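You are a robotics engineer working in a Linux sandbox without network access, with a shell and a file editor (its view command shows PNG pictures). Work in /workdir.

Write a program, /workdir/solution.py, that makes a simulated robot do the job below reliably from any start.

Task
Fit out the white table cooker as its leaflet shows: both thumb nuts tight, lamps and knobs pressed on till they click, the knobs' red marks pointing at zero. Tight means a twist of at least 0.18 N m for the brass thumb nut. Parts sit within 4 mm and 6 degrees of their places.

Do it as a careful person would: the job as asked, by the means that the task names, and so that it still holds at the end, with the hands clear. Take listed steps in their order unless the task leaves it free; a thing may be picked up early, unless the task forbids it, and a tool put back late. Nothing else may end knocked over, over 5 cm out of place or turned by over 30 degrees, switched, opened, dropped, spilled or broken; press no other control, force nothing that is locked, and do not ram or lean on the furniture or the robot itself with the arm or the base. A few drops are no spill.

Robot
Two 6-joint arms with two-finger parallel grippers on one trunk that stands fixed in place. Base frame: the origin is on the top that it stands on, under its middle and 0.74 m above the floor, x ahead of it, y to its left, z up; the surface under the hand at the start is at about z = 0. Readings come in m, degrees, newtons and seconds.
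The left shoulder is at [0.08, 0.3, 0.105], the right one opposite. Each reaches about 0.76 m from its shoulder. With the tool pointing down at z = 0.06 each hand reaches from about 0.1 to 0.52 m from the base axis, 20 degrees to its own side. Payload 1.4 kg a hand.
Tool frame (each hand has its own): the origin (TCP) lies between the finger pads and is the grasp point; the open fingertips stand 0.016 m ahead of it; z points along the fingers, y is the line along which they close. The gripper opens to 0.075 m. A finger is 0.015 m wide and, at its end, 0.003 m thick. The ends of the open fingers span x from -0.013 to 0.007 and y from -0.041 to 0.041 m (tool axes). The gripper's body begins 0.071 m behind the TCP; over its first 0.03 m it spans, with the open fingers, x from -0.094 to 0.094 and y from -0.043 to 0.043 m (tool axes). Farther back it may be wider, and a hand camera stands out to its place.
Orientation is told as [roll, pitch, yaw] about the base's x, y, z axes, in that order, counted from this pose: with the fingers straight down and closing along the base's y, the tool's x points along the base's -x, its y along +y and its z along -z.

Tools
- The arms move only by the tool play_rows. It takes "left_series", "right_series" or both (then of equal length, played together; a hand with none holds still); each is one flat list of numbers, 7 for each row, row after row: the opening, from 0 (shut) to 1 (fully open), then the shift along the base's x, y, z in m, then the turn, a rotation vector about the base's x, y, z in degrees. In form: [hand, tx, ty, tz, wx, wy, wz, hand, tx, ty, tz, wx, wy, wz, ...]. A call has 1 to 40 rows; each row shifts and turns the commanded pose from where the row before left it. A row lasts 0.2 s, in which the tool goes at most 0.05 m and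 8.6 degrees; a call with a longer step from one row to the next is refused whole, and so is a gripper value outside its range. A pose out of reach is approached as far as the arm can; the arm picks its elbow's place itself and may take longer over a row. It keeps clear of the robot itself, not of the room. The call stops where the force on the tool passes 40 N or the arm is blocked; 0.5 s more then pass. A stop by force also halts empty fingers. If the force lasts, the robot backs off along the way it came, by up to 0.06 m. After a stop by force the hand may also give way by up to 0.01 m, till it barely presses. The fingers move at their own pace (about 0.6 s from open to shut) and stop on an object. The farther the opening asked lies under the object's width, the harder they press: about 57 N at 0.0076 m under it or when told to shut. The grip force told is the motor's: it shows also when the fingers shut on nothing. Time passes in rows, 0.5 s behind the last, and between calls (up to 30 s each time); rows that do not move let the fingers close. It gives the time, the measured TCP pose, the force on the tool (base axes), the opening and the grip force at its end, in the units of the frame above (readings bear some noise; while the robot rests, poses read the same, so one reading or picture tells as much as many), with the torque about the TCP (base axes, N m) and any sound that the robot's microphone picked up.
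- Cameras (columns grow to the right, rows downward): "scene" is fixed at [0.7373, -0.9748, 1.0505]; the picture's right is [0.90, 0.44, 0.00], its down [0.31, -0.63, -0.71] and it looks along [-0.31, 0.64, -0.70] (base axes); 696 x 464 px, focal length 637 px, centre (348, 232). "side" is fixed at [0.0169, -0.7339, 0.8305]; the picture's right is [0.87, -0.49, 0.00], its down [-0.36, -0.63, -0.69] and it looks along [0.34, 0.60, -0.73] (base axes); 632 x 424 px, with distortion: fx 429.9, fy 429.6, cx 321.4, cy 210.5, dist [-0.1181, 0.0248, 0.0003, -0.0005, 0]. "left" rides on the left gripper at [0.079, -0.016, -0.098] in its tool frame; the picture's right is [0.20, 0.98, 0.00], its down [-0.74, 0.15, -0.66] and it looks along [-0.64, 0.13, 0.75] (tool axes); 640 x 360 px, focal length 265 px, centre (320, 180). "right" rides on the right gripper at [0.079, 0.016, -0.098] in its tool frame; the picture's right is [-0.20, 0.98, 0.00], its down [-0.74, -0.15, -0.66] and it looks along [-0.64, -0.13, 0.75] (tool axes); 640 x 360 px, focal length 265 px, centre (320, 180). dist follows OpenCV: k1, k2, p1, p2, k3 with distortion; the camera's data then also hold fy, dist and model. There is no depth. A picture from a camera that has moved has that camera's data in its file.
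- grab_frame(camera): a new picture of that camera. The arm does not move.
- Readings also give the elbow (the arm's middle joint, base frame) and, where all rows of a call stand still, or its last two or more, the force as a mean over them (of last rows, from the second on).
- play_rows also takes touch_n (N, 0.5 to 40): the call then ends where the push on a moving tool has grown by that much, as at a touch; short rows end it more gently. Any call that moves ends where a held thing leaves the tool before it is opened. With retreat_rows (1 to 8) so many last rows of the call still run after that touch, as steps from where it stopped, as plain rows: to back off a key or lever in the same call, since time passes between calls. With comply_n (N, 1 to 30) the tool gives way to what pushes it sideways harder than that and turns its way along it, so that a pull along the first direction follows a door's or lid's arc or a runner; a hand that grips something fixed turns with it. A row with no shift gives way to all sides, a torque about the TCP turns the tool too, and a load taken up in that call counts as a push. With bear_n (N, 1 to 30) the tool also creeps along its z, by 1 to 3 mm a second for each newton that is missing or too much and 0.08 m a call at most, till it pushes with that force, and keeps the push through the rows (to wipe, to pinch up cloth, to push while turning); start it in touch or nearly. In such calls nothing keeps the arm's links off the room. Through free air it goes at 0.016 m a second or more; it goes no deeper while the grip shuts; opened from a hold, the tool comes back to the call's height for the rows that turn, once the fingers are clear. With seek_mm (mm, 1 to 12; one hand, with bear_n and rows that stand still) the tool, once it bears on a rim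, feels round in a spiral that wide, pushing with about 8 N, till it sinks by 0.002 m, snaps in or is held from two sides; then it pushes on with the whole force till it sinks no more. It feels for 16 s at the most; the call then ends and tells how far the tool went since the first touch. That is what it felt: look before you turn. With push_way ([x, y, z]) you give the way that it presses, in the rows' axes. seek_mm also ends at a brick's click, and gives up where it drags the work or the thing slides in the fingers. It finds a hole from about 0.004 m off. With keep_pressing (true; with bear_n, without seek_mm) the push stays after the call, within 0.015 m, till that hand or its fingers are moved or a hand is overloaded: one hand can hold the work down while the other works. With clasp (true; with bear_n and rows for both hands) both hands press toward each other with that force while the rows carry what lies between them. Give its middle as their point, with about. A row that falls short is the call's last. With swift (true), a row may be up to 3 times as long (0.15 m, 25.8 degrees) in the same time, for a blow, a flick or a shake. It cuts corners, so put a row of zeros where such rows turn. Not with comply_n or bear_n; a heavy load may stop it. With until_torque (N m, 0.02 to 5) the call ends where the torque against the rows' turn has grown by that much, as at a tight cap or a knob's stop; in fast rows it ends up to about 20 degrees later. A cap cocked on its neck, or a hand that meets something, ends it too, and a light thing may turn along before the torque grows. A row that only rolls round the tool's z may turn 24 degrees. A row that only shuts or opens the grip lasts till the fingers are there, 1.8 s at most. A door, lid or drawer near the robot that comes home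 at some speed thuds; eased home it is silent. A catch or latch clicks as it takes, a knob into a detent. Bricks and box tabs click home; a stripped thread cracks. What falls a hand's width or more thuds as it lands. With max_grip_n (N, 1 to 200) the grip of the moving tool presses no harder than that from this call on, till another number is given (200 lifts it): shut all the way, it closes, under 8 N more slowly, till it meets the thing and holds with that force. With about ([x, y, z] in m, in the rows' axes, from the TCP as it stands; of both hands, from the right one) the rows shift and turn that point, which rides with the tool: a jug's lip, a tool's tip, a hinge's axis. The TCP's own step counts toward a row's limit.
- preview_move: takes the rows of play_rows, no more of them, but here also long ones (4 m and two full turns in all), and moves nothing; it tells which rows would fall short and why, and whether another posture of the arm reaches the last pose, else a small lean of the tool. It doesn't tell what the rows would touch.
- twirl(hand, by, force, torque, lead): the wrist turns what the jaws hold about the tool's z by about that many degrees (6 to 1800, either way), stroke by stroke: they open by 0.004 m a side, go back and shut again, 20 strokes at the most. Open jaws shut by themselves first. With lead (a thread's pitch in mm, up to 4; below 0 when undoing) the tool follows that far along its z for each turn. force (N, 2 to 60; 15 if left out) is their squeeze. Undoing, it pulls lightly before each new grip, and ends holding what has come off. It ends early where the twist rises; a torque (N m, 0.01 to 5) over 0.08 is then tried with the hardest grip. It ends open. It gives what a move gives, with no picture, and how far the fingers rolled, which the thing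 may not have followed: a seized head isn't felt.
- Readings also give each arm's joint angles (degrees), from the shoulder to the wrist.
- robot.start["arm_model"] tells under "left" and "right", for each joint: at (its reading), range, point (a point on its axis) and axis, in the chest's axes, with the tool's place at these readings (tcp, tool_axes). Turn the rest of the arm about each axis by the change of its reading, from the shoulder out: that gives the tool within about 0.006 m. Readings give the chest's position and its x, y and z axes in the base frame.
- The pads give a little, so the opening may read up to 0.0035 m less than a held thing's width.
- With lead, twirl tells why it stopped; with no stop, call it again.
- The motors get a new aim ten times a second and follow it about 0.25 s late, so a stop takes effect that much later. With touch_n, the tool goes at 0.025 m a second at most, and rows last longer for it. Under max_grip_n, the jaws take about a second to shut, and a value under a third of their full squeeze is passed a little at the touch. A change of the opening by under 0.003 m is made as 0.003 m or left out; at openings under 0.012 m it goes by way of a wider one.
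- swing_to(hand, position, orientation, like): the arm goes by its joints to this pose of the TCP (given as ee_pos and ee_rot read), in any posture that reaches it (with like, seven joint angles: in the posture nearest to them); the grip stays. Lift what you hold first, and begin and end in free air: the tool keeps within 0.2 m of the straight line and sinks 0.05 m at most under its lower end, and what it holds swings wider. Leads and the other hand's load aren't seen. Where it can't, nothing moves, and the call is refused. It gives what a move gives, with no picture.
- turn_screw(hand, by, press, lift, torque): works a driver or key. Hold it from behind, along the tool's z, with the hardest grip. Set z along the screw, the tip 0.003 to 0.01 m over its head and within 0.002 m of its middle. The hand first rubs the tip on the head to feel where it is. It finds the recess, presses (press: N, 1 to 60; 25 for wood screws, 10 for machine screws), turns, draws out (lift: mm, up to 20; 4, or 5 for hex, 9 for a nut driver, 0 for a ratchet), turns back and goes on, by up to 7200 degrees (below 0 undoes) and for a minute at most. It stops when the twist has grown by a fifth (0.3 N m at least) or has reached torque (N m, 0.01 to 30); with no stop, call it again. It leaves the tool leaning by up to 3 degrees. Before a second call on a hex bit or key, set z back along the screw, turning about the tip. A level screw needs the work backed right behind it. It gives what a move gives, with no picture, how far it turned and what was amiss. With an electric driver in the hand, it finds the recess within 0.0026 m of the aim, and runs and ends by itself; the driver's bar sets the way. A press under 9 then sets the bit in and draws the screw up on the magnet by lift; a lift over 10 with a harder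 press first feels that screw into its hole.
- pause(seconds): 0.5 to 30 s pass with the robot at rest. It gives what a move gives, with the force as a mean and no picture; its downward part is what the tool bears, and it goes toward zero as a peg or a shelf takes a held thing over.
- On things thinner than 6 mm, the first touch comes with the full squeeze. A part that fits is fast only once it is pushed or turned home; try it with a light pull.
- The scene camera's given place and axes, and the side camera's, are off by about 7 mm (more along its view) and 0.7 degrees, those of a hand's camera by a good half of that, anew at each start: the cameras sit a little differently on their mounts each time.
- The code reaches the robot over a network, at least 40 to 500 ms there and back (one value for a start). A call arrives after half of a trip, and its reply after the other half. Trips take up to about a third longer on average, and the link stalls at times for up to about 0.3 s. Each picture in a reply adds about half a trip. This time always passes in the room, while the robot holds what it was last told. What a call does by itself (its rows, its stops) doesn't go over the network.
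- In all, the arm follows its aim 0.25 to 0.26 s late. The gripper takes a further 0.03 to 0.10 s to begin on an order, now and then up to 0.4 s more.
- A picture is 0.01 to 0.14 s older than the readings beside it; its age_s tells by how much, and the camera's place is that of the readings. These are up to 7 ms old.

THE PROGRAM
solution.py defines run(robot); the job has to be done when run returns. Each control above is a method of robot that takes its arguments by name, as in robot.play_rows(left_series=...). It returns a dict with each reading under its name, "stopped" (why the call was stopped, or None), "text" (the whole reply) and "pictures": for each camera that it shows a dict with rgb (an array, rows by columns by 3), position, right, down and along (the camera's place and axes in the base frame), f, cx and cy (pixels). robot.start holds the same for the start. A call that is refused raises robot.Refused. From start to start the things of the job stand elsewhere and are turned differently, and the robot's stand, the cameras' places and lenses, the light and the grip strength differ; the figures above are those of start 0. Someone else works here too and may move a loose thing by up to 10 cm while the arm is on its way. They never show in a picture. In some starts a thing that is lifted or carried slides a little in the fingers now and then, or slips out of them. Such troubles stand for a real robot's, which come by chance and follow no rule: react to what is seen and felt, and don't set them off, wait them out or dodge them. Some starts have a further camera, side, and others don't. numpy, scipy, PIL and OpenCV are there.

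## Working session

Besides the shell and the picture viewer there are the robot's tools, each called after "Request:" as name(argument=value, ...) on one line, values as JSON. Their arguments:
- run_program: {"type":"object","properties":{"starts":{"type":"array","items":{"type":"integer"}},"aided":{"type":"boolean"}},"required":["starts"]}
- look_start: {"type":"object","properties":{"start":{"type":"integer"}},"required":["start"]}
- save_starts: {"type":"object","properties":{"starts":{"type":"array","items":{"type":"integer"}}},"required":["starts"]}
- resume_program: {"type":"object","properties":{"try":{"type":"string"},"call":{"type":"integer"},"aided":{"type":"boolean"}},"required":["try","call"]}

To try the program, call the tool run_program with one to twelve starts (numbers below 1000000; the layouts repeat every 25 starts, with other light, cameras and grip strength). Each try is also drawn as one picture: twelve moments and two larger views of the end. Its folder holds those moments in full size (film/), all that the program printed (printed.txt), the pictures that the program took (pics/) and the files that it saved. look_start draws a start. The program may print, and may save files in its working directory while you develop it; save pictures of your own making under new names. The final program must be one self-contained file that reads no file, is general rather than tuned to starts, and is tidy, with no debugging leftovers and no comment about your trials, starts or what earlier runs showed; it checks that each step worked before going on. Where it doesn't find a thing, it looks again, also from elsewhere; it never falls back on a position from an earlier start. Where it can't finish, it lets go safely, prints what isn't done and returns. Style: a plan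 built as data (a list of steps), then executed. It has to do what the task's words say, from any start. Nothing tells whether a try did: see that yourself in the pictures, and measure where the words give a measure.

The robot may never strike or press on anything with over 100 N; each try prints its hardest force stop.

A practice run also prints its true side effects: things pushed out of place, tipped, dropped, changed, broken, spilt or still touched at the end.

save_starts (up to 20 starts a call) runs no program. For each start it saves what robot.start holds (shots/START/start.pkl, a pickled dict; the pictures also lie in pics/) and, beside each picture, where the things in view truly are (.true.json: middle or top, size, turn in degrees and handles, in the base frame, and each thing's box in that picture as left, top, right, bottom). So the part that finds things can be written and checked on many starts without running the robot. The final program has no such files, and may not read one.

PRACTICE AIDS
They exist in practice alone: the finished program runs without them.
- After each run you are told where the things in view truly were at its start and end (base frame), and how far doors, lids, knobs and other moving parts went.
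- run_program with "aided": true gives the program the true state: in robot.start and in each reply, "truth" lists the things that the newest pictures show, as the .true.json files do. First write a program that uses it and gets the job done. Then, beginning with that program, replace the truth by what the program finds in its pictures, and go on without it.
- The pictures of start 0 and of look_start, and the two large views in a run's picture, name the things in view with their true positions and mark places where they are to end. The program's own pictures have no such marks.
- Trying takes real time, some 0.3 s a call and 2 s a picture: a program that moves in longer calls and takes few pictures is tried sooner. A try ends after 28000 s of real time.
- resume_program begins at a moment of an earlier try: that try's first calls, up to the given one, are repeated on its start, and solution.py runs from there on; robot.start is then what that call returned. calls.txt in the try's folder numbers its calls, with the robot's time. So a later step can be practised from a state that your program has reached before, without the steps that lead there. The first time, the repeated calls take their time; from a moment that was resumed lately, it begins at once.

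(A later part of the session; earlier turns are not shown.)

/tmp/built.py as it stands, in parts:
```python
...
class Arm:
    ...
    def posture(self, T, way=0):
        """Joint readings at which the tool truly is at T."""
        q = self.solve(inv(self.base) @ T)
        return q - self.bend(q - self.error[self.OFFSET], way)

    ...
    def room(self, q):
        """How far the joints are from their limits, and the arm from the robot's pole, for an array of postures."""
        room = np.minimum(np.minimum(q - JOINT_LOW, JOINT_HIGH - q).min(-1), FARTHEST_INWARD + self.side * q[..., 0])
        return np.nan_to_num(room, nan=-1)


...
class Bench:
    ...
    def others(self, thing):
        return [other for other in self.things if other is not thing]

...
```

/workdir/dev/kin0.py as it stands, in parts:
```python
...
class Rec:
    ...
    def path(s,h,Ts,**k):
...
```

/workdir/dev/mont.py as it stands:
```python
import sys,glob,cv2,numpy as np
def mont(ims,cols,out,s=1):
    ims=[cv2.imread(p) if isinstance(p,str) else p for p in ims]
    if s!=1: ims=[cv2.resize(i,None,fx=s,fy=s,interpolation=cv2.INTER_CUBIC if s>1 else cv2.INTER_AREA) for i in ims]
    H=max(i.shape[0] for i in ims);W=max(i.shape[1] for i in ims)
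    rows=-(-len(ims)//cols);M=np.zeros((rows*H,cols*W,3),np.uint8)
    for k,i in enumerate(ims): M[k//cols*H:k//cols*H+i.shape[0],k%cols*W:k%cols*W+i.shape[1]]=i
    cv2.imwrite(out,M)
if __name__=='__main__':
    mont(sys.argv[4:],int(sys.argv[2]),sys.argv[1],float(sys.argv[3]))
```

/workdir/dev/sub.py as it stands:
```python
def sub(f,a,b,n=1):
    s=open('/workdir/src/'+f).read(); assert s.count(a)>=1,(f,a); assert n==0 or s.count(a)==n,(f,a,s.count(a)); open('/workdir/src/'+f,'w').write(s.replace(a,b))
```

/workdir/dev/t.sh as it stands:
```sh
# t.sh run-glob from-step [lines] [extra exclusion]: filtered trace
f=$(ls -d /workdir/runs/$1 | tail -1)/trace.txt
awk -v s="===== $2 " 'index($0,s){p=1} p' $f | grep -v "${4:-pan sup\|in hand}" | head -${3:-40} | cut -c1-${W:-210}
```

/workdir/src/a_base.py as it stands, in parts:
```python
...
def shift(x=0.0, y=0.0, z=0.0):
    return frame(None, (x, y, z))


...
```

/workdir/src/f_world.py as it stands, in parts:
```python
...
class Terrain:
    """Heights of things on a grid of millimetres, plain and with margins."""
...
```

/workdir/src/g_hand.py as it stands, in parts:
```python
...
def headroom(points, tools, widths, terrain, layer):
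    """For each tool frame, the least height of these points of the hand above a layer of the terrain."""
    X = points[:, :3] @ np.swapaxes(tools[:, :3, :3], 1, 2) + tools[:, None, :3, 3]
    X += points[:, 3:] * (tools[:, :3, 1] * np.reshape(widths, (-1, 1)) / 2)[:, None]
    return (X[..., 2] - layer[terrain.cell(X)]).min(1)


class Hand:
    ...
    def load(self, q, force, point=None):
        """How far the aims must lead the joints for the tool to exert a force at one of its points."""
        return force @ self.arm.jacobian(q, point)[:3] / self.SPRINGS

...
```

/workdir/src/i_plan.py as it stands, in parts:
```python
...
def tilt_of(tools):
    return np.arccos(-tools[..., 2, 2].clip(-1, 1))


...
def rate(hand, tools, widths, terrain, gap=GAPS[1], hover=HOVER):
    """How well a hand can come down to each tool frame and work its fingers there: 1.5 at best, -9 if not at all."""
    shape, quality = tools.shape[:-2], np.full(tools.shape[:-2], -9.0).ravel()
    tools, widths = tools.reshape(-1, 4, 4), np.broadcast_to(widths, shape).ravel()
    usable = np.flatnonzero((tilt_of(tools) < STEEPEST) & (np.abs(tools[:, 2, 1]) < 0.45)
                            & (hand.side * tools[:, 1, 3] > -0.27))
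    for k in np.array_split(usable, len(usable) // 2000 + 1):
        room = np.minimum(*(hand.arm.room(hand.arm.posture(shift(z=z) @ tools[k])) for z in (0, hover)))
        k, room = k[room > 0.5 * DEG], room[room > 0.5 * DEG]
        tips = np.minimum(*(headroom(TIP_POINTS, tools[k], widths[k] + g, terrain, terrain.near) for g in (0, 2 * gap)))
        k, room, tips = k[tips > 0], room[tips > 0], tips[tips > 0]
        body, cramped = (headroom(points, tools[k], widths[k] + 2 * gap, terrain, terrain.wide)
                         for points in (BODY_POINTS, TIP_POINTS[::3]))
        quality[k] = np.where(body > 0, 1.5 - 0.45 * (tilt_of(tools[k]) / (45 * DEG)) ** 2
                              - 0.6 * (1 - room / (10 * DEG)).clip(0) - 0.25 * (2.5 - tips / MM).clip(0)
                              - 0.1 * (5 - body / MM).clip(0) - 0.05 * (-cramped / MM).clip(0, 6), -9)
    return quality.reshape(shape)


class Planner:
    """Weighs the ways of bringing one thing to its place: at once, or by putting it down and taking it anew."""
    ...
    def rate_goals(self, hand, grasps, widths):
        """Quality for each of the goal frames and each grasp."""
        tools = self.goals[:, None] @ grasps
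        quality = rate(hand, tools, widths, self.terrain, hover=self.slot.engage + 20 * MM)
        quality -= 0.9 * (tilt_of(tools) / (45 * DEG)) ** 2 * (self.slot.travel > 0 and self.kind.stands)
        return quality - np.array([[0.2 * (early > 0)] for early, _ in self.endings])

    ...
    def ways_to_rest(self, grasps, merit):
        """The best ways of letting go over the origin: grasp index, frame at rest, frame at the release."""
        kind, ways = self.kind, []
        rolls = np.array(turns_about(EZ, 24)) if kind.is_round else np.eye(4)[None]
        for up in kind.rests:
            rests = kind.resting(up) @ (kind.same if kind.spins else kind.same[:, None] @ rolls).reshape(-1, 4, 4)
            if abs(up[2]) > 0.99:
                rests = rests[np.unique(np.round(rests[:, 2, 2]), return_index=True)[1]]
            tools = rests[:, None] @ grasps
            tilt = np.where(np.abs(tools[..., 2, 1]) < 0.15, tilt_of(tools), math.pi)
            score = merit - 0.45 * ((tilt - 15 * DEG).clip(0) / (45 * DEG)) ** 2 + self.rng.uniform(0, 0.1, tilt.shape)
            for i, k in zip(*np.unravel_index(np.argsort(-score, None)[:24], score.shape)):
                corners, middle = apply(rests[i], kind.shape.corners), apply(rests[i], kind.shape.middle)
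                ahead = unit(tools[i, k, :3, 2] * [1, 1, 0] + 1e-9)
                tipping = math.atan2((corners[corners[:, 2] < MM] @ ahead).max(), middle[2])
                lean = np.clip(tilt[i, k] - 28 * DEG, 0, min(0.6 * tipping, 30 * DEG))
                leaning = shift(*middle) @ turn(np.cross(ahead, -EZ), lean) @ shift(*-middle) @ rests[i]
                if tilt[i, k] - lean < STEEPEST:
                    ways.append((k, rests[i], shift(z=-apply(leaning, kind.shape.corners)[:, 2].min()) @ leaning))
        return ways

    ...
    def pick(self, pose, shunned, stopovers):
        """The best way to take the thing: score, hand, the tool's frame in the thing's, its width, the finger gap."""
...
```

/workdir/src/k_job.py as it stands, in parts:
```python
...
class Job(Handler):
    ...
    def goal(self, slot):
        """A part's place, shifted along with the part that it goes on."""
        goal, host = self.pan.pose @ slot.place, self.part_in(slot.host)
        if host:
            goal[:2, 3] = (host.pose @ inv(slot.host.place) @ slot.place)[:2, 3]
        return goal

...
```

```bash
cd /workdir; export OMP_NUM_THREADS=1; cat > dev/r7.py <<'E'
from lib import *
job,_=pickle.load(open('runs/024_start115/ck_13.pkl','rb'));slot=PANEL_SLOT;th=[t for t in job.things if t.kind is PANEL][0]
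ter=Terrain(job.others(th));pl=Planner(job.hands,slot,job.goal(slot),ter)
score,hand,grasp,width,play=pl.pick(th.pose,[],0);print(score,hand.name,grasp[:3,3]/MM,width,tilt_of(grasp)/DEG)
for dz in (0,.5,1,1.5,2,3):
    g=grasp@shift(z=dz*MM);T=pl.goals[0]@g
    print(dz,pl.rate_goals(hand,g[None],width-.6*MM).ravel(),[headroom(TIP_POINTS,T[None],width+k,ter,ter.near)/MM for k in (0,4.4*MM)],headroom(BODY_POINTS,T[None],width,ter,ter.wide)/MM,[hand.arm.room(hand.arm.posture(shift(z=z)@T))/DEG for z in (0,.037)])
for h in job.hands: print(h.name,pl.at_goal[h].reshape(5,2,5,2)[:,:,:,:].round(2).reshape(5,20))
E
python3 dev/r7.py; grep -A3 "fit control panel" runs/024_start115/trace.txt | head -3;  W=170 sh dev/t.sh 024_start115 13 14 'pan sup\|marks'
```

```text
0.7884604927014808 right [  0.    -52.329  10.193] 0.056 14.999999999999995
0 [0.908] [array([9.06]), array([0.334])] [15.688] [np.float64(20.353922491534327), np.float64(11.410488631435408)]
0.5 [-9.] [array([8.577]), array([-0.149])] [15.205] [np.float64(20.451764293146827), np.float64(11.52517706027782)]
1 [-9.] [array([8.094]), array([-0.632])] [14.722] [np.float64(20.549448043276108), np.float64(11.639586120892787)]
1.5 [-9.] [array([7.611]), array([-1.115])] [14.239] [np.float64(20.64697435039979), np.float64(11.753718262152665)]
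2 [-9.] [array([7.128]), array([-1.598])] [13.756] [np.float64(20.74434381440652), np.float64(11.867575889181364)]
3 [-9.] [array([6.162]), array([-2.564])] [12.79] [np.float64(20.938614570380835), np.float64(12.094477008309973)]
right [[-9.12 -9.   -9.12 -9.   -9.12 -9.    0.57 -9.    0.53 -9.    0.79 -9.    0.51 -9.   -9.12 -9.   -9.12 -9.   -9.12 -9.  ]
 [-9.12 -9.   -9.12 -9.   -9.12 -9.   -9.12 -9.    0.53 -9.    0.68 -9.   -9.12 -9.   -9.12 -9.   -9.12 -9.   -9.12 -9.  ]
 [-9.12 -9.   -9.12 -9.   -9.12 -9.   -9.12 -9.   -9.12 -9.   -9.12 -9.   -9.12 -9.   -9.12 -9.   -9.12 -9.   -9.12 -9.  ]
 [-9.12 -9.   -9.12 -9.   -9.12 -9.   -9.12 -9.   -9.12 -9.   -9.12 -9.   -9.12 -9.   -9.12 -9.   -9.12 -9.   -9.12 -9.  ]
 [-9.12 -9.   -9.12 -9.   -9.12 -9.   -9.12 -9.   -9.12 -9.   -9.12 -9.   -9.12 -9.   -9.12 -9.   -9.12 -9.   -9.12 -9.  ]]
left [[-9.12 -9.   -9.12 -9.   -9.12 -9.   -9.12 -9.   -9.12 -9.   -9.12 -9.   -9.12 -9.   -9.12 -9.   -9.12 -9.   -9.12 -9.  ]
 [-9.12 -9.   -9.12 -9.   -9.12 -9.   -9.12 -9.   -9.12 -9.   -9.12 -9.   -9.12 -9.   -9.12 -9.   -9.12 -9.   -9.12 -9.  ]
 [-9.12 -9.   -9.12 -9.   -9.12 -9.   -9.12 -9.   -9.12 -9.   -9.12 -9.   -9.12 -9.   -9.12 -9.   -9.12 -9.   -9.12 -9.  ]
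 [-9.12 -9.   -9.12 -9.   -9.12 -9.   -9.12 -9.   -9.12 -9.   -9.12 -9.   -9.12 -9.   -9.12 -9.    0.72 -9.    0.85 -9.  ]
 [ 0.62 -9.   -9.12 -9.   -9.12 -9.   -9.12 -9.   -9.12 -9.   -9.12 -9.   -9.12 -9.    0.73 -9.    0.7  -9.    0.66 -9.  ]]
 486 ===== 13 fit control panel try 1 t 972 real 1550
 486 plan control panel ['0.79 right', '0.62 left'] tilt 15
 489 track control panel sup 0.89/0.89 n 351 mean 4.7 merit 1.35 moved [0.4 0.4 -0.1 | 0.1 0.2 0.1] #117
 486 ===== 13 fit control panel try 1 t 972 real 1550
 486 plan control panel ['0.79 right', '0.62 left'] tilt 15
 489 track control panel sup 0.89/0.89 n 351 mean 4.7 merit 1.35 moved [0.4 0.4 -0.1 | 0.1 0.2 0.1] #117
 490 grip off [-0.4 2.0 0.6 | -0.3 0.4 -0.3]
 491 width 55.4 of 56.0 force 51 [0.5 2.0 1.8 | -0.2 0.5 -0.3]
 493 track control panel sup 0.93/0.23 n 236 mean 4.9 merit 1.40 moved [0.6 0.5 -0.3 | 0.0 1.3 -0.6] #118
 493 in hand 1 [-0.4 -0.6 0.4 | -1.1 0.0 0.9]
 493 goal quality -9.0
 493 stopover [-9, 0] False
 498 track control panel sup 0.90/0.91 n 345 mean 4.8 merit 1.38 moved [0.5 0.1 -0.2 | -0.0 0.1 -0.1] #119
 498 plan control panel ['1.04 right', '0.87 left'] tilt 15
 500 track control panel sup 0.90/0.91 n 364 mean 4.8 merit 1.38 moved [-0.9 0.2 0.1 | -0.0 0.1 0.1] #120
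 501 grip off [1.0 0.6 0.6 | -0.2 0.0 -0.0]
 502 width 55.4 of 56.0 force 52 [1.0 0.4 0.8 | -0.2 -0.1 0.1]
```

```bash
cd /workdir; export OMP_NUM_THREADS=1; python3 - <<'E'
import sys; sys.path.insert(0,'dev')
from sub import sub
sub('i_plan.py','''        k, room, tips = k[tips > 0], room[tips > 0], tips[tips > 0]
''','''        k, room, tips = (column[tips > -2 * MM] for column in (k, room, tips))
        grazing = 0.25 * (2.5 - tips / MM).clip(0) + 0.4 * (-tips / MM).clip(0)
''')
sub('i_plan.py','''(1 - room / (10 * DEG)).clip(0) - 0.25 * (2.5 - tips / MM).clip(0)
''','''(1 - room / (10 * DEG)).clip(0) - grazing
''')
sub('i_plan.py','''min(0.6 * tipping, 30 * DEG))''','''min(0.6 * tipping if kind.stands else math.pi, 30 * DEG))''')
E
grep -n "lean = np.clip" src/i_plan.py; (timeout 550 python3 dev/q6.py 3 20 22 0 6 > /tmp/q20.txt 2>&1 &) ; timeout 550 python3 dev/q6.py 2 17 24 > /tmp/q14.txt 2>&1;  cat /tmp/q20.txt /tmp/q14.txt
```

```text
156:                lean = np.clip(tilt[i, k] - 28 * DEG, 0, min(0.6 * tipping if kind.stands else math.pi, 30 * DEG))
## orange lamp {0: 15, 2: 8, 1: 4} 40 s
## red lamp {0: 10, 1: 9, 2: 2} 28 s
102 spring 1 [1. 0. 0.] [0.42 0.28] r -9.00 tilt 97 q 1.49 -> [np.float64(-9.0), np.float64(-0.95)]
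## spring 1 {0: 9, 1: 6, 'fail': 1, 2: 2} 147 s
## left thumb nut {1: 18, 2: 9, 0: 9} 198 s
## right knob {0: 4, 2: 6, 1: 8} 47 s
```

```bash
cd /workdir; for s in 109 110 111 112 113 114 115 116 117; do echo "== $s"; awk '/=====/{st=$3; if(st==15||st==18||st==16||st==19) printf "\n%s:", st} (st==15||st==18)&&/stroke/{n++} /STOP/{printf " strokes %d STOP %s", n, substr($0,index($0,"[",1),40); n=0} /twist/{split($0,a,"\\["); split(a[3],b,"[],]"); printf " %s", b[3]} /TROUBLE/&&(st>=15&&st<=19){printf " TROUBLE"}' runs/024_start$s/trace.txt 2>/dev/null || python3 - runs/024_start$s/trace.txt <<'E'
import sys,re
n=0;st=0
for l in open(sys.argv[1]):
    if '=====' in l and 'end' not in l:
        st=int(l.split()[2])
        if st in(15,18): print('\n',st,end=': ');n=0
    if st in(15,16,18,19):
        if ' stroke ' in l: n+=1
        if 'straddle' in l: print('(%s)'%' '.join(l.split()[2:6]),end=' ')
        if 'STOP' in l: print('strokes',n,'STOP',end=' ')
        if ' twist ' in l: print(re.findall(r'\[([^]]*)\]',l)[1].split(',')[2].strip(),end=' ')
        if 'TROUBLE' in l: print('TROUBLE',end='')
print()
E
done
```

```text
== 109

 15: (right 250 tilt 0) strokes 9 STOP (right 250 tilt 0) 0.17 0.18 0.25 0.32 0.42 0.42 0.42 0.32 0.24 0.18 0.39 0.52 
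 18: (left 245 tilt 0) strokes 9 STOP (left 245 tilt 0) 0.13 0.29 0.24 0.18 0.19 0.36 0.33 0.39 0.47 0.49 
== 110

 15: (right 250 tilt 0) strokes 9 STOP (right 250 tilt 0) 0.16 0.12 0.26 0.27 0.36 0.44 0.48 
 18: (left 245 tilt 0) strokes 9 STOP (left 245 tilt 0) 0.16 0.23 0.25 0.38 0.48 
== 111

 15: (right 250 tilt 0) strokes 7 STOP (right 250 tilt 0) 0.09 0.05 0.04 0.05 0.03 0.0 0.05 0.03 0.07 0.04 0.06 0.06 0.09 0.06 -0.02 0.06 TROUBLE
 15: (right 250 tilt 0) strokes 1 STOP (right 250 tilt 0) 0.21 0.28 0.3 0.5 
 18: (left 245 tilt 0) strokes 9 STOP (left 245 tilt 0) 0.2 0.19 0.29 0.38 0.44 0.48 
== 112

 15: (right 250 tilt 0) strokes 9 STOP (right 250 tilt 0) 0.14 0.14 0.22 0.25 0.35 0.4 0.41 0.5 
 18: (left 245 tilt 0) strokes 6 STOP (left 245 tilt 0) 0.03 0.02 0.02 0.05 0.05 0.03 0.04 0.02 0.01 0.08 0.03 0.07 0.04 0.05 0.06 0.02 TROUBLE
 18: (left 245 tilt 0) strokes 2 STOP (left 245 tilt 0) 0.17 0.14 0.19 0.12 0.19 0.25 0.38 0.41 0.5 
== 113

 15: (right 245 tilt 0) strokes 9 STOP (right 245 tilt 0) 0.16 0.23 0.21 0.34 0.54 
 18: (left 245 tilt 0) strokes 3 STOP (left 245 tilt 0) 0.04 0.0 0.03 0.03 0.03 0.05 0.0 0.0 0.02 0.03 0.03 0.02 0.05 0.03 0.02 0.04 TROUBLE
 18: (left 245 tilt 0) strokes 5 STOP (left 245 tilt 0) 0.11 0.11 0.17 0.24 0.25 0.28 0.38 0.39 0.44 0.56 
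== 114

 15: (right 250 tilt 0) strokes 8 STOP (right 250 tilt 0) 0.1 0.19 0.23 0.22 0.19 0.26 0.43 0.42 0.45 0.68 
 18: (left 245 tilt 0) strokes 9 STOP (left 245 tilt 0) 0.11 0.21 0.24 0.27 0.17 0.34 0.37 0.51 
== 115

 15: (right 250 tilt 0) strokes 9 STOP (right 250 tilt 0) 0.28 0.26 0.36 0.32 0.4 0.34 0.27 0.1 0.2 0.52 
 18: (left 245 tilt 0) strokes 1 STOP (left 245 tilt 0) 0.02 0.04 0.03 0.05 0.04 0.02 0.01 0.05 0.03 0.09 0.05 0.03 0.03 0.01 0.0 0.02 TROUBLE
 18: (left 245 tilt 0) strokes 6 STOP (left 245 tilt 0) 0.01 0.12 0.04 0.14 0.18 0.26 0.31 0.37 0.47 0.49 
== 116

 15: (right 245 tilt 0) strokes 9 STOP (right 245 tilt 0) 0.13 0.22 0.31 0.29 0.31 0.25 0.26 0.14 0.25 0.42 0.48 
 18: (left 250 tilt 0) strokes 0 STOP (left 250 tilt 0) 0.02 0.03 0.06 0.01 0.06 -0.03 0.05 0.05 0.02 0.0 0.05 0.0 0.07 0.03 0.02 0.04 TROUBLE
 18: (left 250 tilt 0) strokes 7 STOP (left 250 tilt 0) 0.03 0.11 0.2 0.36 0.35 0.38 0.42 0.53 
== 117

 15: (right 245 tilt 0) strokes 1 STOP (right 245 tilt 0) 0.04 0.02 0.02 0.05 0.02 0.04 0.08 0.04 0.05 0.03 0.03 0.04 0.01 0.04 0.05 0.04 TROUBLE
 15: (right 245 tilt 0) strokes 7 STOP (right 245 tilt 0) 0.12 0.17 0.16 0.22 0.35 0.33 0.36 0.23 0.13 0.29 0.46 0.52 
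 18: (left 245 tilt 0) strokes 9 STOP (left 245 tilt 0) 0.19 0.26 0.26 0.36 0.41 0.52 
```

Request:
run_program(starts=[119,120,121,122,123,124,126,129,130,143])

```text
start 119: the program ran to its end; ended at 1810 s after 801 calls; force stops 0; side effects: none; picture: runs/025_start119/film.png
truly, at the start (base frame, m): table cooker pan middle [0.323, 0.001, 0.027], turned 90.0 degrees; support spring middle [0.39, -0.402, 0.018], turned 154.0 degrees; support spring middle [0.349, -0.423, 0.018], turned -151.0 degrees; support spring middle [0.485, -0.241, 0.01], turned 11.0 degrees; cooker element middle [0.229, -0.345, 0.023], turned 180.0 degrees; energy regulator middle [0.439, 0.429, 0.032], turned -86.0 degrees; support spring middle [0.39, -0.222, 0.007], turned -179.0 degrees; support spring middle [0.383, -0.341, 0.018], turned -3.0 degrees; support spring middle [0.24, -0.454, 0.01], turned -26.0 degrees; cooker element middle [0.229, 0.33, 0.023], turned 180.0 degrees; energy regulator middle [0.448, 0.364, 0.032], turned -52.0 degrees; porcelain terminal block middle [0.42, 0.291, 0.018], turned 39.0 degrees; suppressor capacitor middle [0.257, 0.444, 0.016], turned -120.0 degrees; control panel middle [0.131, -0.01, 0.026], turned 90.0 degrees; brass thumb nut middle [0.359, 0.244, 0.015], turned -90.0 degrees; control knob middle [0.381, 0.354, 0.017], turned 90.0 degrees
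truly, at the end (base frame, m): table cooker pan middle [0.323, 0.001, 0.027], turned 90.0 degrees; cooker element middle [0.298, -0.097, 0.043], turned -179.0 degrees; energy regulator middle [0.43, -0.096, 0.032], turned 90.0 degrees; support spring middle [0.284, -0.141, 0.018], turned 128.0 degrees; cooker element middle [0.297, 0.098, 0.043], turned 179.0 degrees; porcelain terminal block middle [0.212, 0.001, 0.018], turned -90.0 degrees; suppressor capacitor middle [0.389, 0.002, 0.019], turned 90.0 degrees; control panel middle [0.428, 0.001, 0.037], turned 90.0 degrees; brass thumb nut middle [0.431, -0.164, 0.046], turned 47.0 degrees; control knob middle [0.43, -0.096, 0.052], turned 89.0 degrees; orange pilot lamp middle [0.429, -0.027, 0.036], turned 132.0 degrees; brass thumb nut middle [0.428, 0.168, 0.046], turned 42.0 degrees; control knob middle [0.428, 0.099, 0.052], turned 92.0 degrees; red pilot lamp middle [0.428, 0.029, 0.036], turned 129.0 degrees; spring peg board middle [0.301, -0.345, 0.014], turned 90.0 degrees; cooker parts board middle [0.301, 0.33, 0.004], turned 90.0 degrees
fit spring 6: the support spring lay otherwise than it had seemed
fit right regulator: the fingers do not get down round the energy regulator
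fit left element: the left arm was stopped: stopped in row 5 (left hand): the held thing left the tool; the commanded pose is now the measured one
the element has slipped out of the left hand
open []
calls 801 sim 1810 real 3013 cpu 185

start 120: the program ran to its end; ended at 1643 s after 800 calls; force stops 0; side effects: none; picture: runs/025_start120/film.png
truly, at the start (base frame, m): table cooker pan middle [0.326, -0.01, 0.027], turned 90.0 degrees; support spring middle [0.355, -0.285, 0.018], turned 173.0 degrees; support spring middle [0.378, -0.409, 0.018], turned -72.0 degrees; support spring middle [0.473, -0.41, 0.018], turned -169.0 degrees; cooker element middle [0.229, -0.345, 0.023], turned 180.0 degrees; energy regulator middle [0.449, 0.402, 0.032], turned 90.0 degrees; support spring middle [0.424, -0.444, 0.018], turned -13.0 degrees; support spring middle [0.366, -0.363, 0.018], turned 8.0 degrees; support spring middle [0.351, -0.32, 0.018], turned 58.0 degrees; cooker element middle [0.229, 0.33, 0.023], turned 180.0 degrees; energy regulator middle [0.449, 0.328, 0.032], turned 90.0 degrees; porcelain terminal block middle [0.415, 0.238, 0.018], turned 14.0 degrees; suppressor capacitor middle [0.403, 0.293, 0.019], turned -22.0 degrees; control panel middle [0.131, -0.01, 0.026], turned 90.0 degrees; brass thumb nut middle [0.359, 0.244, 0.015], turned -90.0 degrees; control knob middle [0.381, 0.354, 0.017], turned 90.0 degrees
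truly, at the end (base frame, m): table cooker pan middle [0.326, -0.01, 0.027], turned 90.0 degrees; support spring middle [0.285, 0.134, 0.018], turned -97.0 degrees; support spring middle [0.285, -0.063, 0.018], turned 83.0 degrees; support spring middle [0.285, -0.153, 0.018], turned 146.0 degrees; cooker element middle [0.301, -0.108, 0.043], turned -180.0 degrees; energy regulator middle [0.432, 0.088, 0.032], turned 88.0 degrees; support spring middle [0.364, -0.108, 0.018], turned 166.0 degrees; support spring middle [0.364, 0.087, 0.018], turned -14.0 degrees; support spring middle [0.285, 0.042, 0.018], turned 171.0 degrees; cooker element middle [0.299, 0.086, 0.043], turned 180.0 degrees; energy regulator middle [0.432, -0.108, 0.032], turned 90.0 degrees; porcelain terminal block middle [0.213, -0.009, 0.018], turned -91.0 degrees; suppressor capacitor middle [0.391, -0.011, 0.019], turned -90.0 degrees; control panel middle [0.431, -0.011, 0.037], turned 90.0 degrees; brass thumb nut middle [0.432, -0.176, 0.046], turned 144.0 degrees; control knob middle [0.432, -0.108, 0.052], turned 89.0 degrees
open []
calls 800 sim 1643 real 2689 cpu 160

start 121: the program ran to its end; ended at 1252 s after 599 calls; force stops 0; side effects: none; picture: runs/025_start121/film.png
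truly, at the start (base frame, m): table cooker pan middle [0.353, -0.003, 0.027], turned 90.0 degrees; support spring middle [0.433, -0.301, 0.018], turned -26.0 degrees; support spring middle [0.415, -0.334, 0.018], turned -90.0 degrees; support spring middle [0.346, -0.223, 0.007], turned -175.0 degrees; cooker element middle [0.229, -0.345, 0.023], turned 180.0 degrees; energy regulator middle [0.433, 0.421, 0.032], turned 3.0 degrees; support spring middle [0.491, -0.261, 0.007], turned -94.0 degrees; support spring middle [0.376, -0.411, 0.018], turned 149.0 degrees; support spring middle [0.466, -0.452, 0.01], turned -25.0 degrees; cooker element middle [0.229, 0.33, 0.023], turned 180.0 degrees; energy regulator middle [0.443, 0.318, 0.032], turned -124.0 degrees; porcelain terminal block middle [0.456, 0.254, 0.018], turned 90.0 degrees; suppressor capacitor middle [0.407, 0.248, 0.019], turned 90.0 degrees; control panel middle [0.133, -0.003, 0.026], turned 87.0 degrees; brass thumb nut middle [0.359, 0.244, 0.015], turned -90.0 degrees; control knob middle [0.381, 0.354, 0.017], turned 90.0 degrees
truly, at the end (base frame, m): table cooker pan middle [0.353, -0.003, 0.027], turned 90.0 degrees; cooker element middle [0.327, -0.102, 0.043], turned 180.0 degrees; energy regulator middle [0.459, 0.095, 0.032], turned 89.0 degrees; cooker element middle [0.329, 0.096, 0.043], turned 178.0 degrees; energy regulator middle [0.458, -0.101, 0.032], turned 89.0 degrees; porcelain terminal block middle [0.241, -0.002, 0.018], turned -91.0 degrees; suppressor capacitor middle [0.419, -0.003, 0.019], turned -90.0 degrees; control panel middle [0.133, -0.003, 0.026], turned 87.0 degrees; brass thumb nut middle [0.359, 0.244, 0.015], turned -90.0 degrees; control knob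 middle [0.381, 0.354, 0.017], turned 90.0 degrees; orange pilot lamp middle [0.437, -0.238, 0.014], turned 47.0 degrees; brass thumb nut middle [0.359, 0.298, 0.015], turned -90.0 degrees; control knob middle [0.381, 0.414, 0.017], turned 90.0 degrees; red pilot lamp middle [0.377, -0.31, 0.022], turned -32.0 degrees; spring peg board middle [0.3, -0.344, 0.014], turned 90.0 degrees; cooker parts board middle [0.301, 0.33, 0.004], turned 90.0 degrees
fit spring 5: the fingers do not get down round the support spring
fit spring 6: the part does not go into its place
fit control panel: there is no room to take the control panel
fit control panel: there is no room to take the control panel
fit control panel: there is no room to take the control panel
fit control panel: there is no room to take the control panel
fit control panel: there is no room to take the control panel
fit control panel: there is no room to take the control panel
fit control panel: there is no room to take the control panel
fit control panel: there is no room to take the control panel
fit control panel: there is no room to take the control panel
fit control panel: there is no room to take the control panel
fit control panel: there is no room to take the control panel
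fit control panel: there is no room to take the control panel
open [13, 14, 15, 16, 17, 18, 19, 20, 21, 22, 23, 24, 25, 26, 27, 28, 29, 30]
calls 599 sim 1252 real 1931 cpu 223

start 122: the program ran to its end; ended at 1750 s after 831 calls; force stops 0; side effects: none; picture: runs/025_start122/film.png
truly, at the start (base frame, m): table cooker pan middle [0.334, -0.004, 0.027], turned 91.0 degrees; support spring middle [0.388, -0.468, 0.007], turned 9.0 degrees; support spring middle [0.462, -0.325, 0.018], turned -164.0 degrees; support spring middle [0.365, -0.391, 0.018], turned -41.0 degrees; cooker element middle [0.232, -0.364, 0.023], turned -176.0 degrees; energy regulator middle [0.488, 0.425, 0.029], turned -173.0 degrees; support spring middle [0.437, -0.381, 0.018], turned -49.0 degrees; support spring middle [0.35, -0.238, 0.007], turned -175.0 degrees; support spring middle [0.369, -0.343, 0.018], turned -130.0 degrees; cooker element middle [0.229, 0.33, 0.023], turned 180.0 degrees; energy regulator middle [0.449, 0.328, 0.032], turned 90.0 degrees; porcelain terminal block middle [0.456, 0.254, 0.018], turned 90.0 degrees; suppressor capacitor middle [0.299, 0.226, 0.019], turned 5.0 degrees; control panel middle [0.129, 0.012, 0.026], turned 88.0 degrees; brass thumb nut middle [0.359, 0.244, 0.015], turned -90.0 degrees; control knob middle [0.381, 0.354, 0.017], turned 90.0 degrees
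truly, at the end (base frame, m): table cooker pan middle [0.334, -0.004, 0.027], turned 91.0 degrees; support spring middle [0.292, 0.048, 0.018], turned -51.0 degrees; cooker element middle [0.308, -0.1, 0.043], turned -179.0 degrees; energy regulator middle [0.438, 0.096, 0.032], turned 91.0 degrees; cooker element middle [0.306, 0.093, 0.043], turned -179.0 degrees; energy regulator middle [0.44, -0.101, 0.032], turned 90.0 degrees; porcelain terminal block middle [0.222, -0.005, 0.018], turned -91.0 degrees; suppressor capacitor middle [0.399, -0.004, 0.019], turned -90.0 degrees; control panel middle [0.44, -0.003, 0.037], turned 90.0 degrees; brass thumb nut middle [0.441, -0.169, 0.046], turned 17.0 degrees; control knob middle [0.44, -0.101, 0.052], turned 89.0 degrees; brass thumb nut middle [0.438, 0.163, 0.046], turned -139.0 degrees; control knob middle [0.438, 0.096, 0.052], turned 91.0 degrees; red pilot lamp middle [0.44, 0.025, 0.036], turned -7.0 degrees; spring peg board middle [0.303, -0.358, 0.014], turned 94.0 degrees; cooker parts board middle [0.301, 0.33, 0.004], turned 90.0 degrees
fit spring 5: the support spring lay otherwise than it had seemed
tighten left thumb nut: the nut still turns
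fit red lamp: there is no room to take the red lamp
fit red lamp: there is no room to take the red lamp
fit red lamp: the fingers do not get down round the red lamp
open []
calls 831 sim 1750 real 2957 cpu 200

start 123: the program ran to its end; ended at 1916 s after 973 calls; force stops 0; side effects: none; picture: runs/025_start123/film.png
truly, at the start (base frame, m): table cooker pan middle [0.329, 0.003, 0.027], turned 90.0 degrees; support spring middle [0.434, -0.453, 0.01], turned -145.0 degrees; support spring middle [0.369, -0.295, 0.018], turned -167.0 degrees; support spring middle [0.252, -0.455, 0.01], turned 48.0 degrees; cooker element middle [0.229, -0.345, 0.023], turned -180.0 degrees; energy regulator middle [0.449, 0.402, 0.032], turned 90.0 degrees; support spring middle [0.407, -0.333, 0.018], turned -36.0 degrees; support spring middle [0.431, -0.237, 0.01], turned -4.0 degrees; support spring middle [0.356, -0.394, 0.018], turned 107.0 degrees; cooker element middle [0.229, 0.33, 0.023], turned 180.0 degrees; energy regulator middle [0.487, 0.321, 0.029], turned -22.0 degrees; porcelain terminal block middle [0.456, 0.254, 0.018], turned 90.0 degrees; suppressor capacitor middle [0.266, 0.455, 0.008], turned -138.0 degrees; control panel middle [0.129, 0.002, 0.026], turned 87.0 degrees; brass thumb nut middle [0.359, 0.244, 0.015], turned -90.0 degrees; control knob middle [0.396, 0.348, 0.017], turned -145.0 degrees
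truly, at the end (base frame, m): table cooker pan middle [0.329, 0.003, 0.027], turned 90.0 degrees; support spring middle [0.367, -0.096, 0.018], turned -170.0 degrees; support spring middle [0.288, -0.14, 0.018], turned 49.0 degrees; cooker element middle [0.303, -0.096, 0.043], turned -180.0 degrees; energy regulator middle [0.435, -0.095, 0.032], turned 92.0 degrees; support spring middle [0.367, 0.1, 0.018], turned -35.0 degrees; support spring middle [0.289, -0.051, 0.018], turned 20.0 degrees; cooker element middle [0.303, 0.101, 0.043], turned -178.0 degrees; energy regulator middle [0.434, 0.102, 0.032], turned 90.0 degrees; porcelain terminal block middle [0.216, 0.003, 0.018], turned -90.0 degrees; suppressor capacitor middle [0.394, 0.003, 0.019], turned 90.0 degrees; control panel middle [0.435, 0.004, 0.037], turned 90.0 degrees; brass thumb nut middle [0.435, -0.163, 0.046], turned -160.0 degrees; control knob middle [0.435, -0.095, 0.052], turned 89.0 degrees; orange pilot lamp middle [0.435, -0.024, 0.036], turned 0.0 degrees; brass thumb nut middle [0.434, 0.169, 0.046], turned -59.0 degrees
fit capacitor: the fingers do not get down round the capacitor
fit capacitor: the part does not go into its place
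open []
calls 973 sim 1916 real 3203 cpu 222

start 124: the program ran to its end; ended at 2232 s after 998 calls; force stops 0; side effects: none; picture: runs/025_start124/film.png
truly, at the start (base frame, m): table cooker pan middle [0.326, -0.01, 0.027], turned 90.0 degrees; support spring middle [0.484, -0.406, 0.01], turned -33.0 degrees; support spring middle [0.403, -0.304, 0.018], turned 86.0 degrees; support spring middle [0.361, -0.323, 0.018], turned -132.0 degrees; cooker element middle [0.229, -0.345, 0.023], turned 180.0 degrees; energy regulator middle [0.489, 0.426, 0.029], turned -159.0 degrees; support spring middle [0.496, -0.318, 0.007], turned 89.0 degrees; support spring middle [0.403, -0.407, 0.018], turned 172.0 degrees; support spring middle [0.353, -0.413, 0.018], turned 172.0 degrees; cooker element middle [0.229, 0.33, 0.023], turned -180.0 degrees; energy regulator middle [0.449, 0.328, 0.032], turned 90.0 degrees; porcelain terminal block middle [0.464, 0.241, 0.018], turned -113.0 degrees; suppressor capacitor middle [0.417, 0.261, 0.019], turned 107.0 degrees; control panel middle [0.137, -0.01, 0.026], turned 90.0 degrees; brass thumb nut middle [0.359, 0.244, 0.015], turned -90.0 degrees; control knob middle [0.381, 0.354, 0.017], turned 90.0 degrees
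truly, at the end (base frame, m): table cooker pan middle [0.326, -0.01, 0.027], turned 90.0 degrees; support spring middle [0.285, -0.153, 0.018], turned 77.0 degrees; cooker element middle [0.299, -0.109, 0.043], turned -180.0 degrees; energy regulator middle [0.431, 0.087, 0.032], turned 90.0 degrees; cooker element middle [0.301, 0.087, 0.043], turned -179.0 degrees; porcelain terminal block middle [0.213, -0.01, 0.018], turned -91.0 degrees; suppressor capacitor middle [0.393, -0.01, 0.019], turned 90.0 degrees; control panel middle [0.433, -0.011, 0.037], turned 90.0 degrees; brass thumb nut middle [0.432, -0.176, 0.046], turned -136.0 degrees; control knob middle [0.432, -0.109, 0.052], turned 90.0 degrees; orange pilot lamp middle [0.433, -0.039, 0.036], turned 78.0 degrees; control knob middle [0.431, 0.087, 0.052], turned 88.0 degrees; red pilot lamp middle [0.433, 0.017, 0.036], turned -179.0 degrees; spring peg board middle [0.301, -0.345, 0.014], turned 90.0 degrees; cooker parts board middle [0.301, 0.33, 0.004], turned 90.0 degrees; grey work shorts middle [0.345, -0.639, 0.034], its own corners (two of the hem, then the upper outer ends) [[0.335, -0.685, 0.001], [0.464, -0.676, 0.001], [0.463, -0.572, 0.006], [0.315, -0.546, 0.002]], the middle of its top edge [0.421, -0.619, 0.001], 18% lying open
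fit spring 6: the support spring lay otherwise than it had seemed
fit terminal block: the fingers do not get down round the terminal block
fit right thumb nut: the thumb nut was not where it had been
fit right thumb nut: the fingers do not get down round the thumb nut
fit right thumb nut: there is no room to take the thumb nut
tighten left thumb nut: the nut still turns
open []
calls 998 sim 2232 real 3711 cpu 219

start 126: the program ran to its end; ended at 2171 s after 971 calls; force stops 1, the hardest at 40 N; side effects: none; picture: runs/025_start126/film.png
truly, at the start (base frame, m): table cooker pan middle [0.346, 0.056, 0.027], turned 90.0 degrees; support spring middle [0.398, -0.417, 0.007], turned 174.0 degrees; support spring middle [0.355, -0.347, 0.018], turned -158.0 degrees; support spring middle [0.431, -0.298, 0.018], turned 26.0 degrees; cooker element middle [0.229, -0.295, 0.023], turned 180.0 degrees; energy regulator middle [0.462, 0.465, 0.032], turned -52.0 degrees; support spring middle [0.493, -0.343, 0.007], turned 88.0 degrees; support spring middle [0.357, -0.202, 0.018], turned -101.0 degrees; support spring middle [0.358, -0.29, 0.018], turned 177.0 degrees; cooker element middle [0.229, 0.38, 0.023], turned 180.0 degrees; energy regulator middle [0.454, 0.401, 0.032], turned -170.0 degrees; porcelain terminal block middle [0.456, 0.304, 0.018], turned 90.0 degrees; suppressor capacitor middle [0.275, 0.513, 0.008], turned -2.0 degrees; control panel middle [0.14, 0.016, 0.026], turned 86.0 degrees; brass thumb nut middle [0.406, 0.304, 0.015], turned 150.0 degrees; control knob middle [0.381, 0.404, 0.017], turned 90.0 degrees
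truly, at the end (base frame, m): table cooker pan middle [0.346, 0.056, 0.027], turned 90.0 degrees; support spring middle [0.306, 0.003, 0.018], turned 116.0 degrees; support spring middle [0.384, 0.153, 0.018], turned 13.0 degrees; cooker element middle [0.319, -0.041, 0.043], turned 179.0 degrees; energy regulator middle [0.453, 0.153, 0.032], turned 90.0 degrees; support spring middle [0.385, -0.043, 0.018], turned 139.0 degrees; support spring middle [0.306, 0.198, 0.018], turned -58.0 degrees; support spring middle [0.305, 0.108, 0.018], turned -159.0 degrees; cooker element middle [0.32, 0.155, 0.043], turned 179.0 degrees; energy regulator middle [0.453, -0.043, 0.032], turned 90.0 degrees; porcelain terminal block middle [0.234, 0.056, 0.018], turned -91.0 degrees; suppressor capacitor middle [0.412, 0.056, 0.019], turned -90.0 degrees; control panel middle [0.452, 0.056, 0.037], turned 90.0 degrees; brass thumb nut middle [0.452, -0.11, 0.046], turned 136.0 degrees; control knob middle [0.453, -0.043, 0.052], turned 90.0 degrees; orange pilot lamp middle [0.452, 0.028, 0.036], turned 147.0 degrees
fit spring 5: the fingers do not get down round the support spring
press right knob: the right arm was stopped: stopped in row 5 (right hand): the force on the tool passed its limit at 40 N (the readings are from after the stop); the commanded pose is now the measured one
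press right knob: the right knob does not snap in
open []
calls 971 sim 2170 real 3754 cpu 254

start 129: the program ran to its end; ended at 1868 s after 845 calls; force stops 0; side effects: none; picture: runs/025_start129/film.png
truly, at the start (base frame, m): table cooker pan middle [0.326, 0.04, 0.027], turned 90.0 degrees; support spring middle [0.43, -0.267, 0.018], turned -127.0 degrees; support spring middle [0.356, -0.257, 0.018], turned -101.0 degrees; support spring middle [0.461, -0.187, 0.01], turned 91.0 degrees; cooker element middle [0.229, -0.295, 0.023], turned 180.0 degrees; energy regulator middle [0.489, 0.493, 0.03], turned 170.0 degrees; support spring middle [0.431, -0.411, 0.007], turned -2.0 degrees; support spring middle [0.348, -0.198, 0.018], turned -171.0 degrees; support spring middle [0.43, -0.362, 0.018], turned 88.0 degrees; cooker element middle [0.231, 0.396, 0.023], turned 179.0 degrees; energy regulator middle [0.442, 0.408, 0.032], turned 84.0 degrees; porcelain terminal block middle [0.448, 0.298, 0.018], turned -124.0 degrees; suppressor capacitor middle [0.408, 0.311, 0.019], turned 89.0 degrees; control panel middle [0.128, 0.019, 0.026], turned 87.0 degrees; brass thumb nut middle [0.36, 0.308, 0.015], turned -91.0 degrees; control knob middle [0.383, 0.417, 0.017], turned 89.0 degrees
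truly, at the end (base frame, m): table cooker pan middle [0.326, 0.04, 0.027], turned 90.0 degrees; support spring middle [0.285, -0.014, 0.018], turned 30.0 degrees; support spring middle [0.364, 0.138, 0.018], turned -104.0 degrees; cooker element middle [0.301, -0.059, 0.043], turned -180.0 degrees; energy regulator middle [0.432, 0.138, 0.032], turned 90.0 degrees; support spring middle [0.364, -0.058, 0.018], turned -52.0 degrees; support spring middle [0.285, -0.103, 0.018], turned 63.0 degrees; cooker element middle [0.3, 0.137, 0.043], turned -179.0 degrees; energy regulator middle [0.431, -0.058, 0.032], turned 90.0 degrees; porcelain terminal block middle [0.214, 0.041, 0.018], turned 90.0 degrees; suppressor capacitor middle [0.391, 0.041, 0.019], turned -90.0 degrees; control panel middle [0.432, 0.04, 0.037], turned 90.0 degrees; brass thumb nut middle [0.432, -0.126, 0.046], turned -107.0 degrees; control knob middle [0.431, -0.058, 0.052], turned 90.0 degrees; orange pilot lamp middle [0.432, 0.012, 0.036], turned -92.0 degrees; brass thumb nut middle [0.432, 0.206, 0.046], turned 56.0 degrees
fit spring 6: the fingers do not get down round the support spring
fit left element: the part does not go into its place
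tighten left thumb nut: the nut still turns
open []
calls 845 sim 1868 real 3326 cpu 209

start 130: the program ran to its end; ended at 1784 s after 834 calls; force stops 0; side effects: none; picture: runs/025_start130/film.png
truly, at the start (base frame, m): table cooker pan middle [0.326, -0.01, 0.027], turned 90.0 degrees; support spring middle [0.378, -0.338, 0.018], turned 31.0 degrees; support spring middle [0.369, -0.454, 0.01], turned -36.0 degrees; support spring middle [0.447, -0.323, 0.018], turned -90.0 degrees; cooker element middle [0.229, -0.345, 0.023], turned 180.0 degrees; energy regulator middle [0.483, 0.373, 0.03], turned 150.0 degrees; support spring middle [0.454, -0.455, 0.01], turned -154.0 degrees; support spring middle [0.371, -0.394, 0.018], turned 140.0 degrees; support spring middle [0.468, -0.382, 0.018], turned 40.0 degrees; cooker element middle [0.229, 0.33, 0.023], turned 180.0 degrees; energy regulator middle [0.472, 0.316, 0.032], turned -171.0 degrees; porcelain terminal block middle [0.456, 0.254, 0.018], turned 90.0 degrees; suppressor capacitor middle [0.407, 0.248, 0.019], turned 90.0 degrees; control panel middle [0.131, -0.01, 0.026], turned 90.0 degrees; brass thumb nut middle [0.359, 0.244, 0.015], turned -90.0 degrees; control knob middle [0.37, 0.348, 0.017], turned -159.0 degrees
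truly, at the end (base frame, m): table cooker pan middle [0.326, -0.01, 0.027], turned 90.0 degrees; cooker element middle [0.301, -0.108, 0.043], turned 180.0 degrees; cooker element middle [0.301, 0.087, 0.043], turned 178.0 degrees; energy regulator middle [0.432, -0.109, 0.032], turned 90.0 degrees; porcelain terminal block middle [0.213, -0.009, 0.018], turned -90.0 degrees; suppressor capacitor middle [0.392, -0.009, 0.019], turned -89.0 degrees; control panel middle [0.432, -0.01, 0.037], turned 90.0 degrees; brass thumb nut middle [0.432, -0.176, 0.046], turned -72.0 degrees; control knob middle [0.432, -0.109, 0.052], turned 91.0 degrees; orange pilot lamp middle [0.432, -0.038, 0.036], turned 12.0 degrees; brass thumb nut middle [0.432, 0.156, 0.046], turned -174.0 degrees; control knob middle [0.432, 0.089, 0.052], turned 92.0 degrees; red pilot lamp middle [0.432, 0.018, 0.036], turned 54.0 degrees; spring peg board middle [0.301, -0.345, 0.014], turned 90.0 degrees; cooker parts board middle [0.301, 0.33, 0.004], turned 90.0 degrees; grey work shorts middle [0.345, -0.639, 0.034], its own corners (two of the hem, then the upper outer ends) [[0.335, -0.685, 0.001], [0.464, -0.676, 0.001], [0.463, -0.572, 0.006], [0.315, -0.546, 0.002]], the middle of its top edge [0.421, -0.619, 0.001], 18% lying open
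tighten right thumb nut: the nut still turns
open []
calls 834 sim 1784 real 2906 cpu 184

start 143: the program ran to its end; ended at 1758 s after 747 calls; force stops 1, the hardest at 40 N; side effects: none; picture: runs/025_start143/film.png
truly, at the start (base frame, m): table cooker pan middle [0.326, -0.01, 0.027], turned 90.0 degrees; support spring middle [0.469, -0.226, 0.007], turned -180.0 degrees; support spring middle [0.434, -0.343, 0.018], turned -178.0 degrees; support spring middle [0.354, -0.361, 0.018], turned 54.0 degrees; cooker element middle [0.229, -0.345, 0.023], turned 180.0 degrees; energy regulator middle [0.449, 0.402, 0.032], turned 90.0 degrees; support spring middle [0.326, -0.452, 0.01], turned 156.0 degrees; support spring middle [0.274, -0.452, 0.01], turned 61.0 degrees; support spring middle [0.396, -0.415, 0.018], turned 94.0 degrees; cooker element middle [0.229, 0.33, 0.023], turned 180.0 degrees; energy regulator middle [0.465, 0.298, 0.032], turned -1.0 degrees; porcelain terminal block middle [0.425, 0.239, 0.018], turned -133.0 degrees; suppressor capacitor middle [0.472, 0.444, 0.011], turned -178.0 degrees; control panel middle [0.131, -0.01, 0.026], turned 90.0 degrees; brass thumb nut middle [0.359, 0.244, 0.015], turned -90.0 degrees; control knob middle [0.381, 0.354, 0.017], turned 90.0 degrees
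truly, at the end (base frame, m): table cooker pan middle [0.326, -0.01, 0.027], turned 90.0 degrees; support spring middle [0.363, -0.109, 0.018], turned -2.0 degrees; support spring middle [0.364, 0.088, 0.018], turned -73.0 degrees; support spring middle [0.285, 0.134, 0.018], turned -135.0 degrees; cooker element middle [0.3, -0.11, 0.043], turned -180.0 degrees; energy regulator middle [0.432, 0.087, 0.032], turned 90.0 degrees; support spring middle [0.285, -0.154, 0.018], turned -6.0 degrees; support spring middle [0.285, -0.064, 0.018], turned 158.0 degrees; support spring middle [0.286, 0.043, 0.018], turned 128.0 degrees; cooker element middle [0.299, 0.089, 0.043], turned 179.0 degrees; energy regulator middle [0.433, -0.108, 0.032], turned 90.0 degrees; porcelain terminal block middle [0.213, -0.01, 0.018], turned 90.0 degrees; suppressor capacitor middle [0.391, -0.01, 0.019], turned 90.0 degrees; control panel middle [0.431, -0.009, 0.037], turned 90.0 degrees; brass thumb nut middle [0.432, -0.176, 0.046], turned 18.0 degrees; control knob middle [0.433, -0.108, 0.052], turned 89.0 degrees
fit spring 1: the support spring was not where it had been
fit spring 6: the support spring lay otherwise than it had seemed
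fit left regulator: the left arm was stopped: stopped in row 3 (left hand): the held thing left the tool; the commanded pose is now the measured one
fit left regulator: the left arm was stopped: stopped in row 1 (left hand): the force on the tool passed its limit at 40 N (the readings are from after the stop); the commanded pose is now the measured one
fit left regulator: the fingers did not shut on the energy regulator as they should
open []
calls 747 sim 1758 real 3018 cpu 192
```

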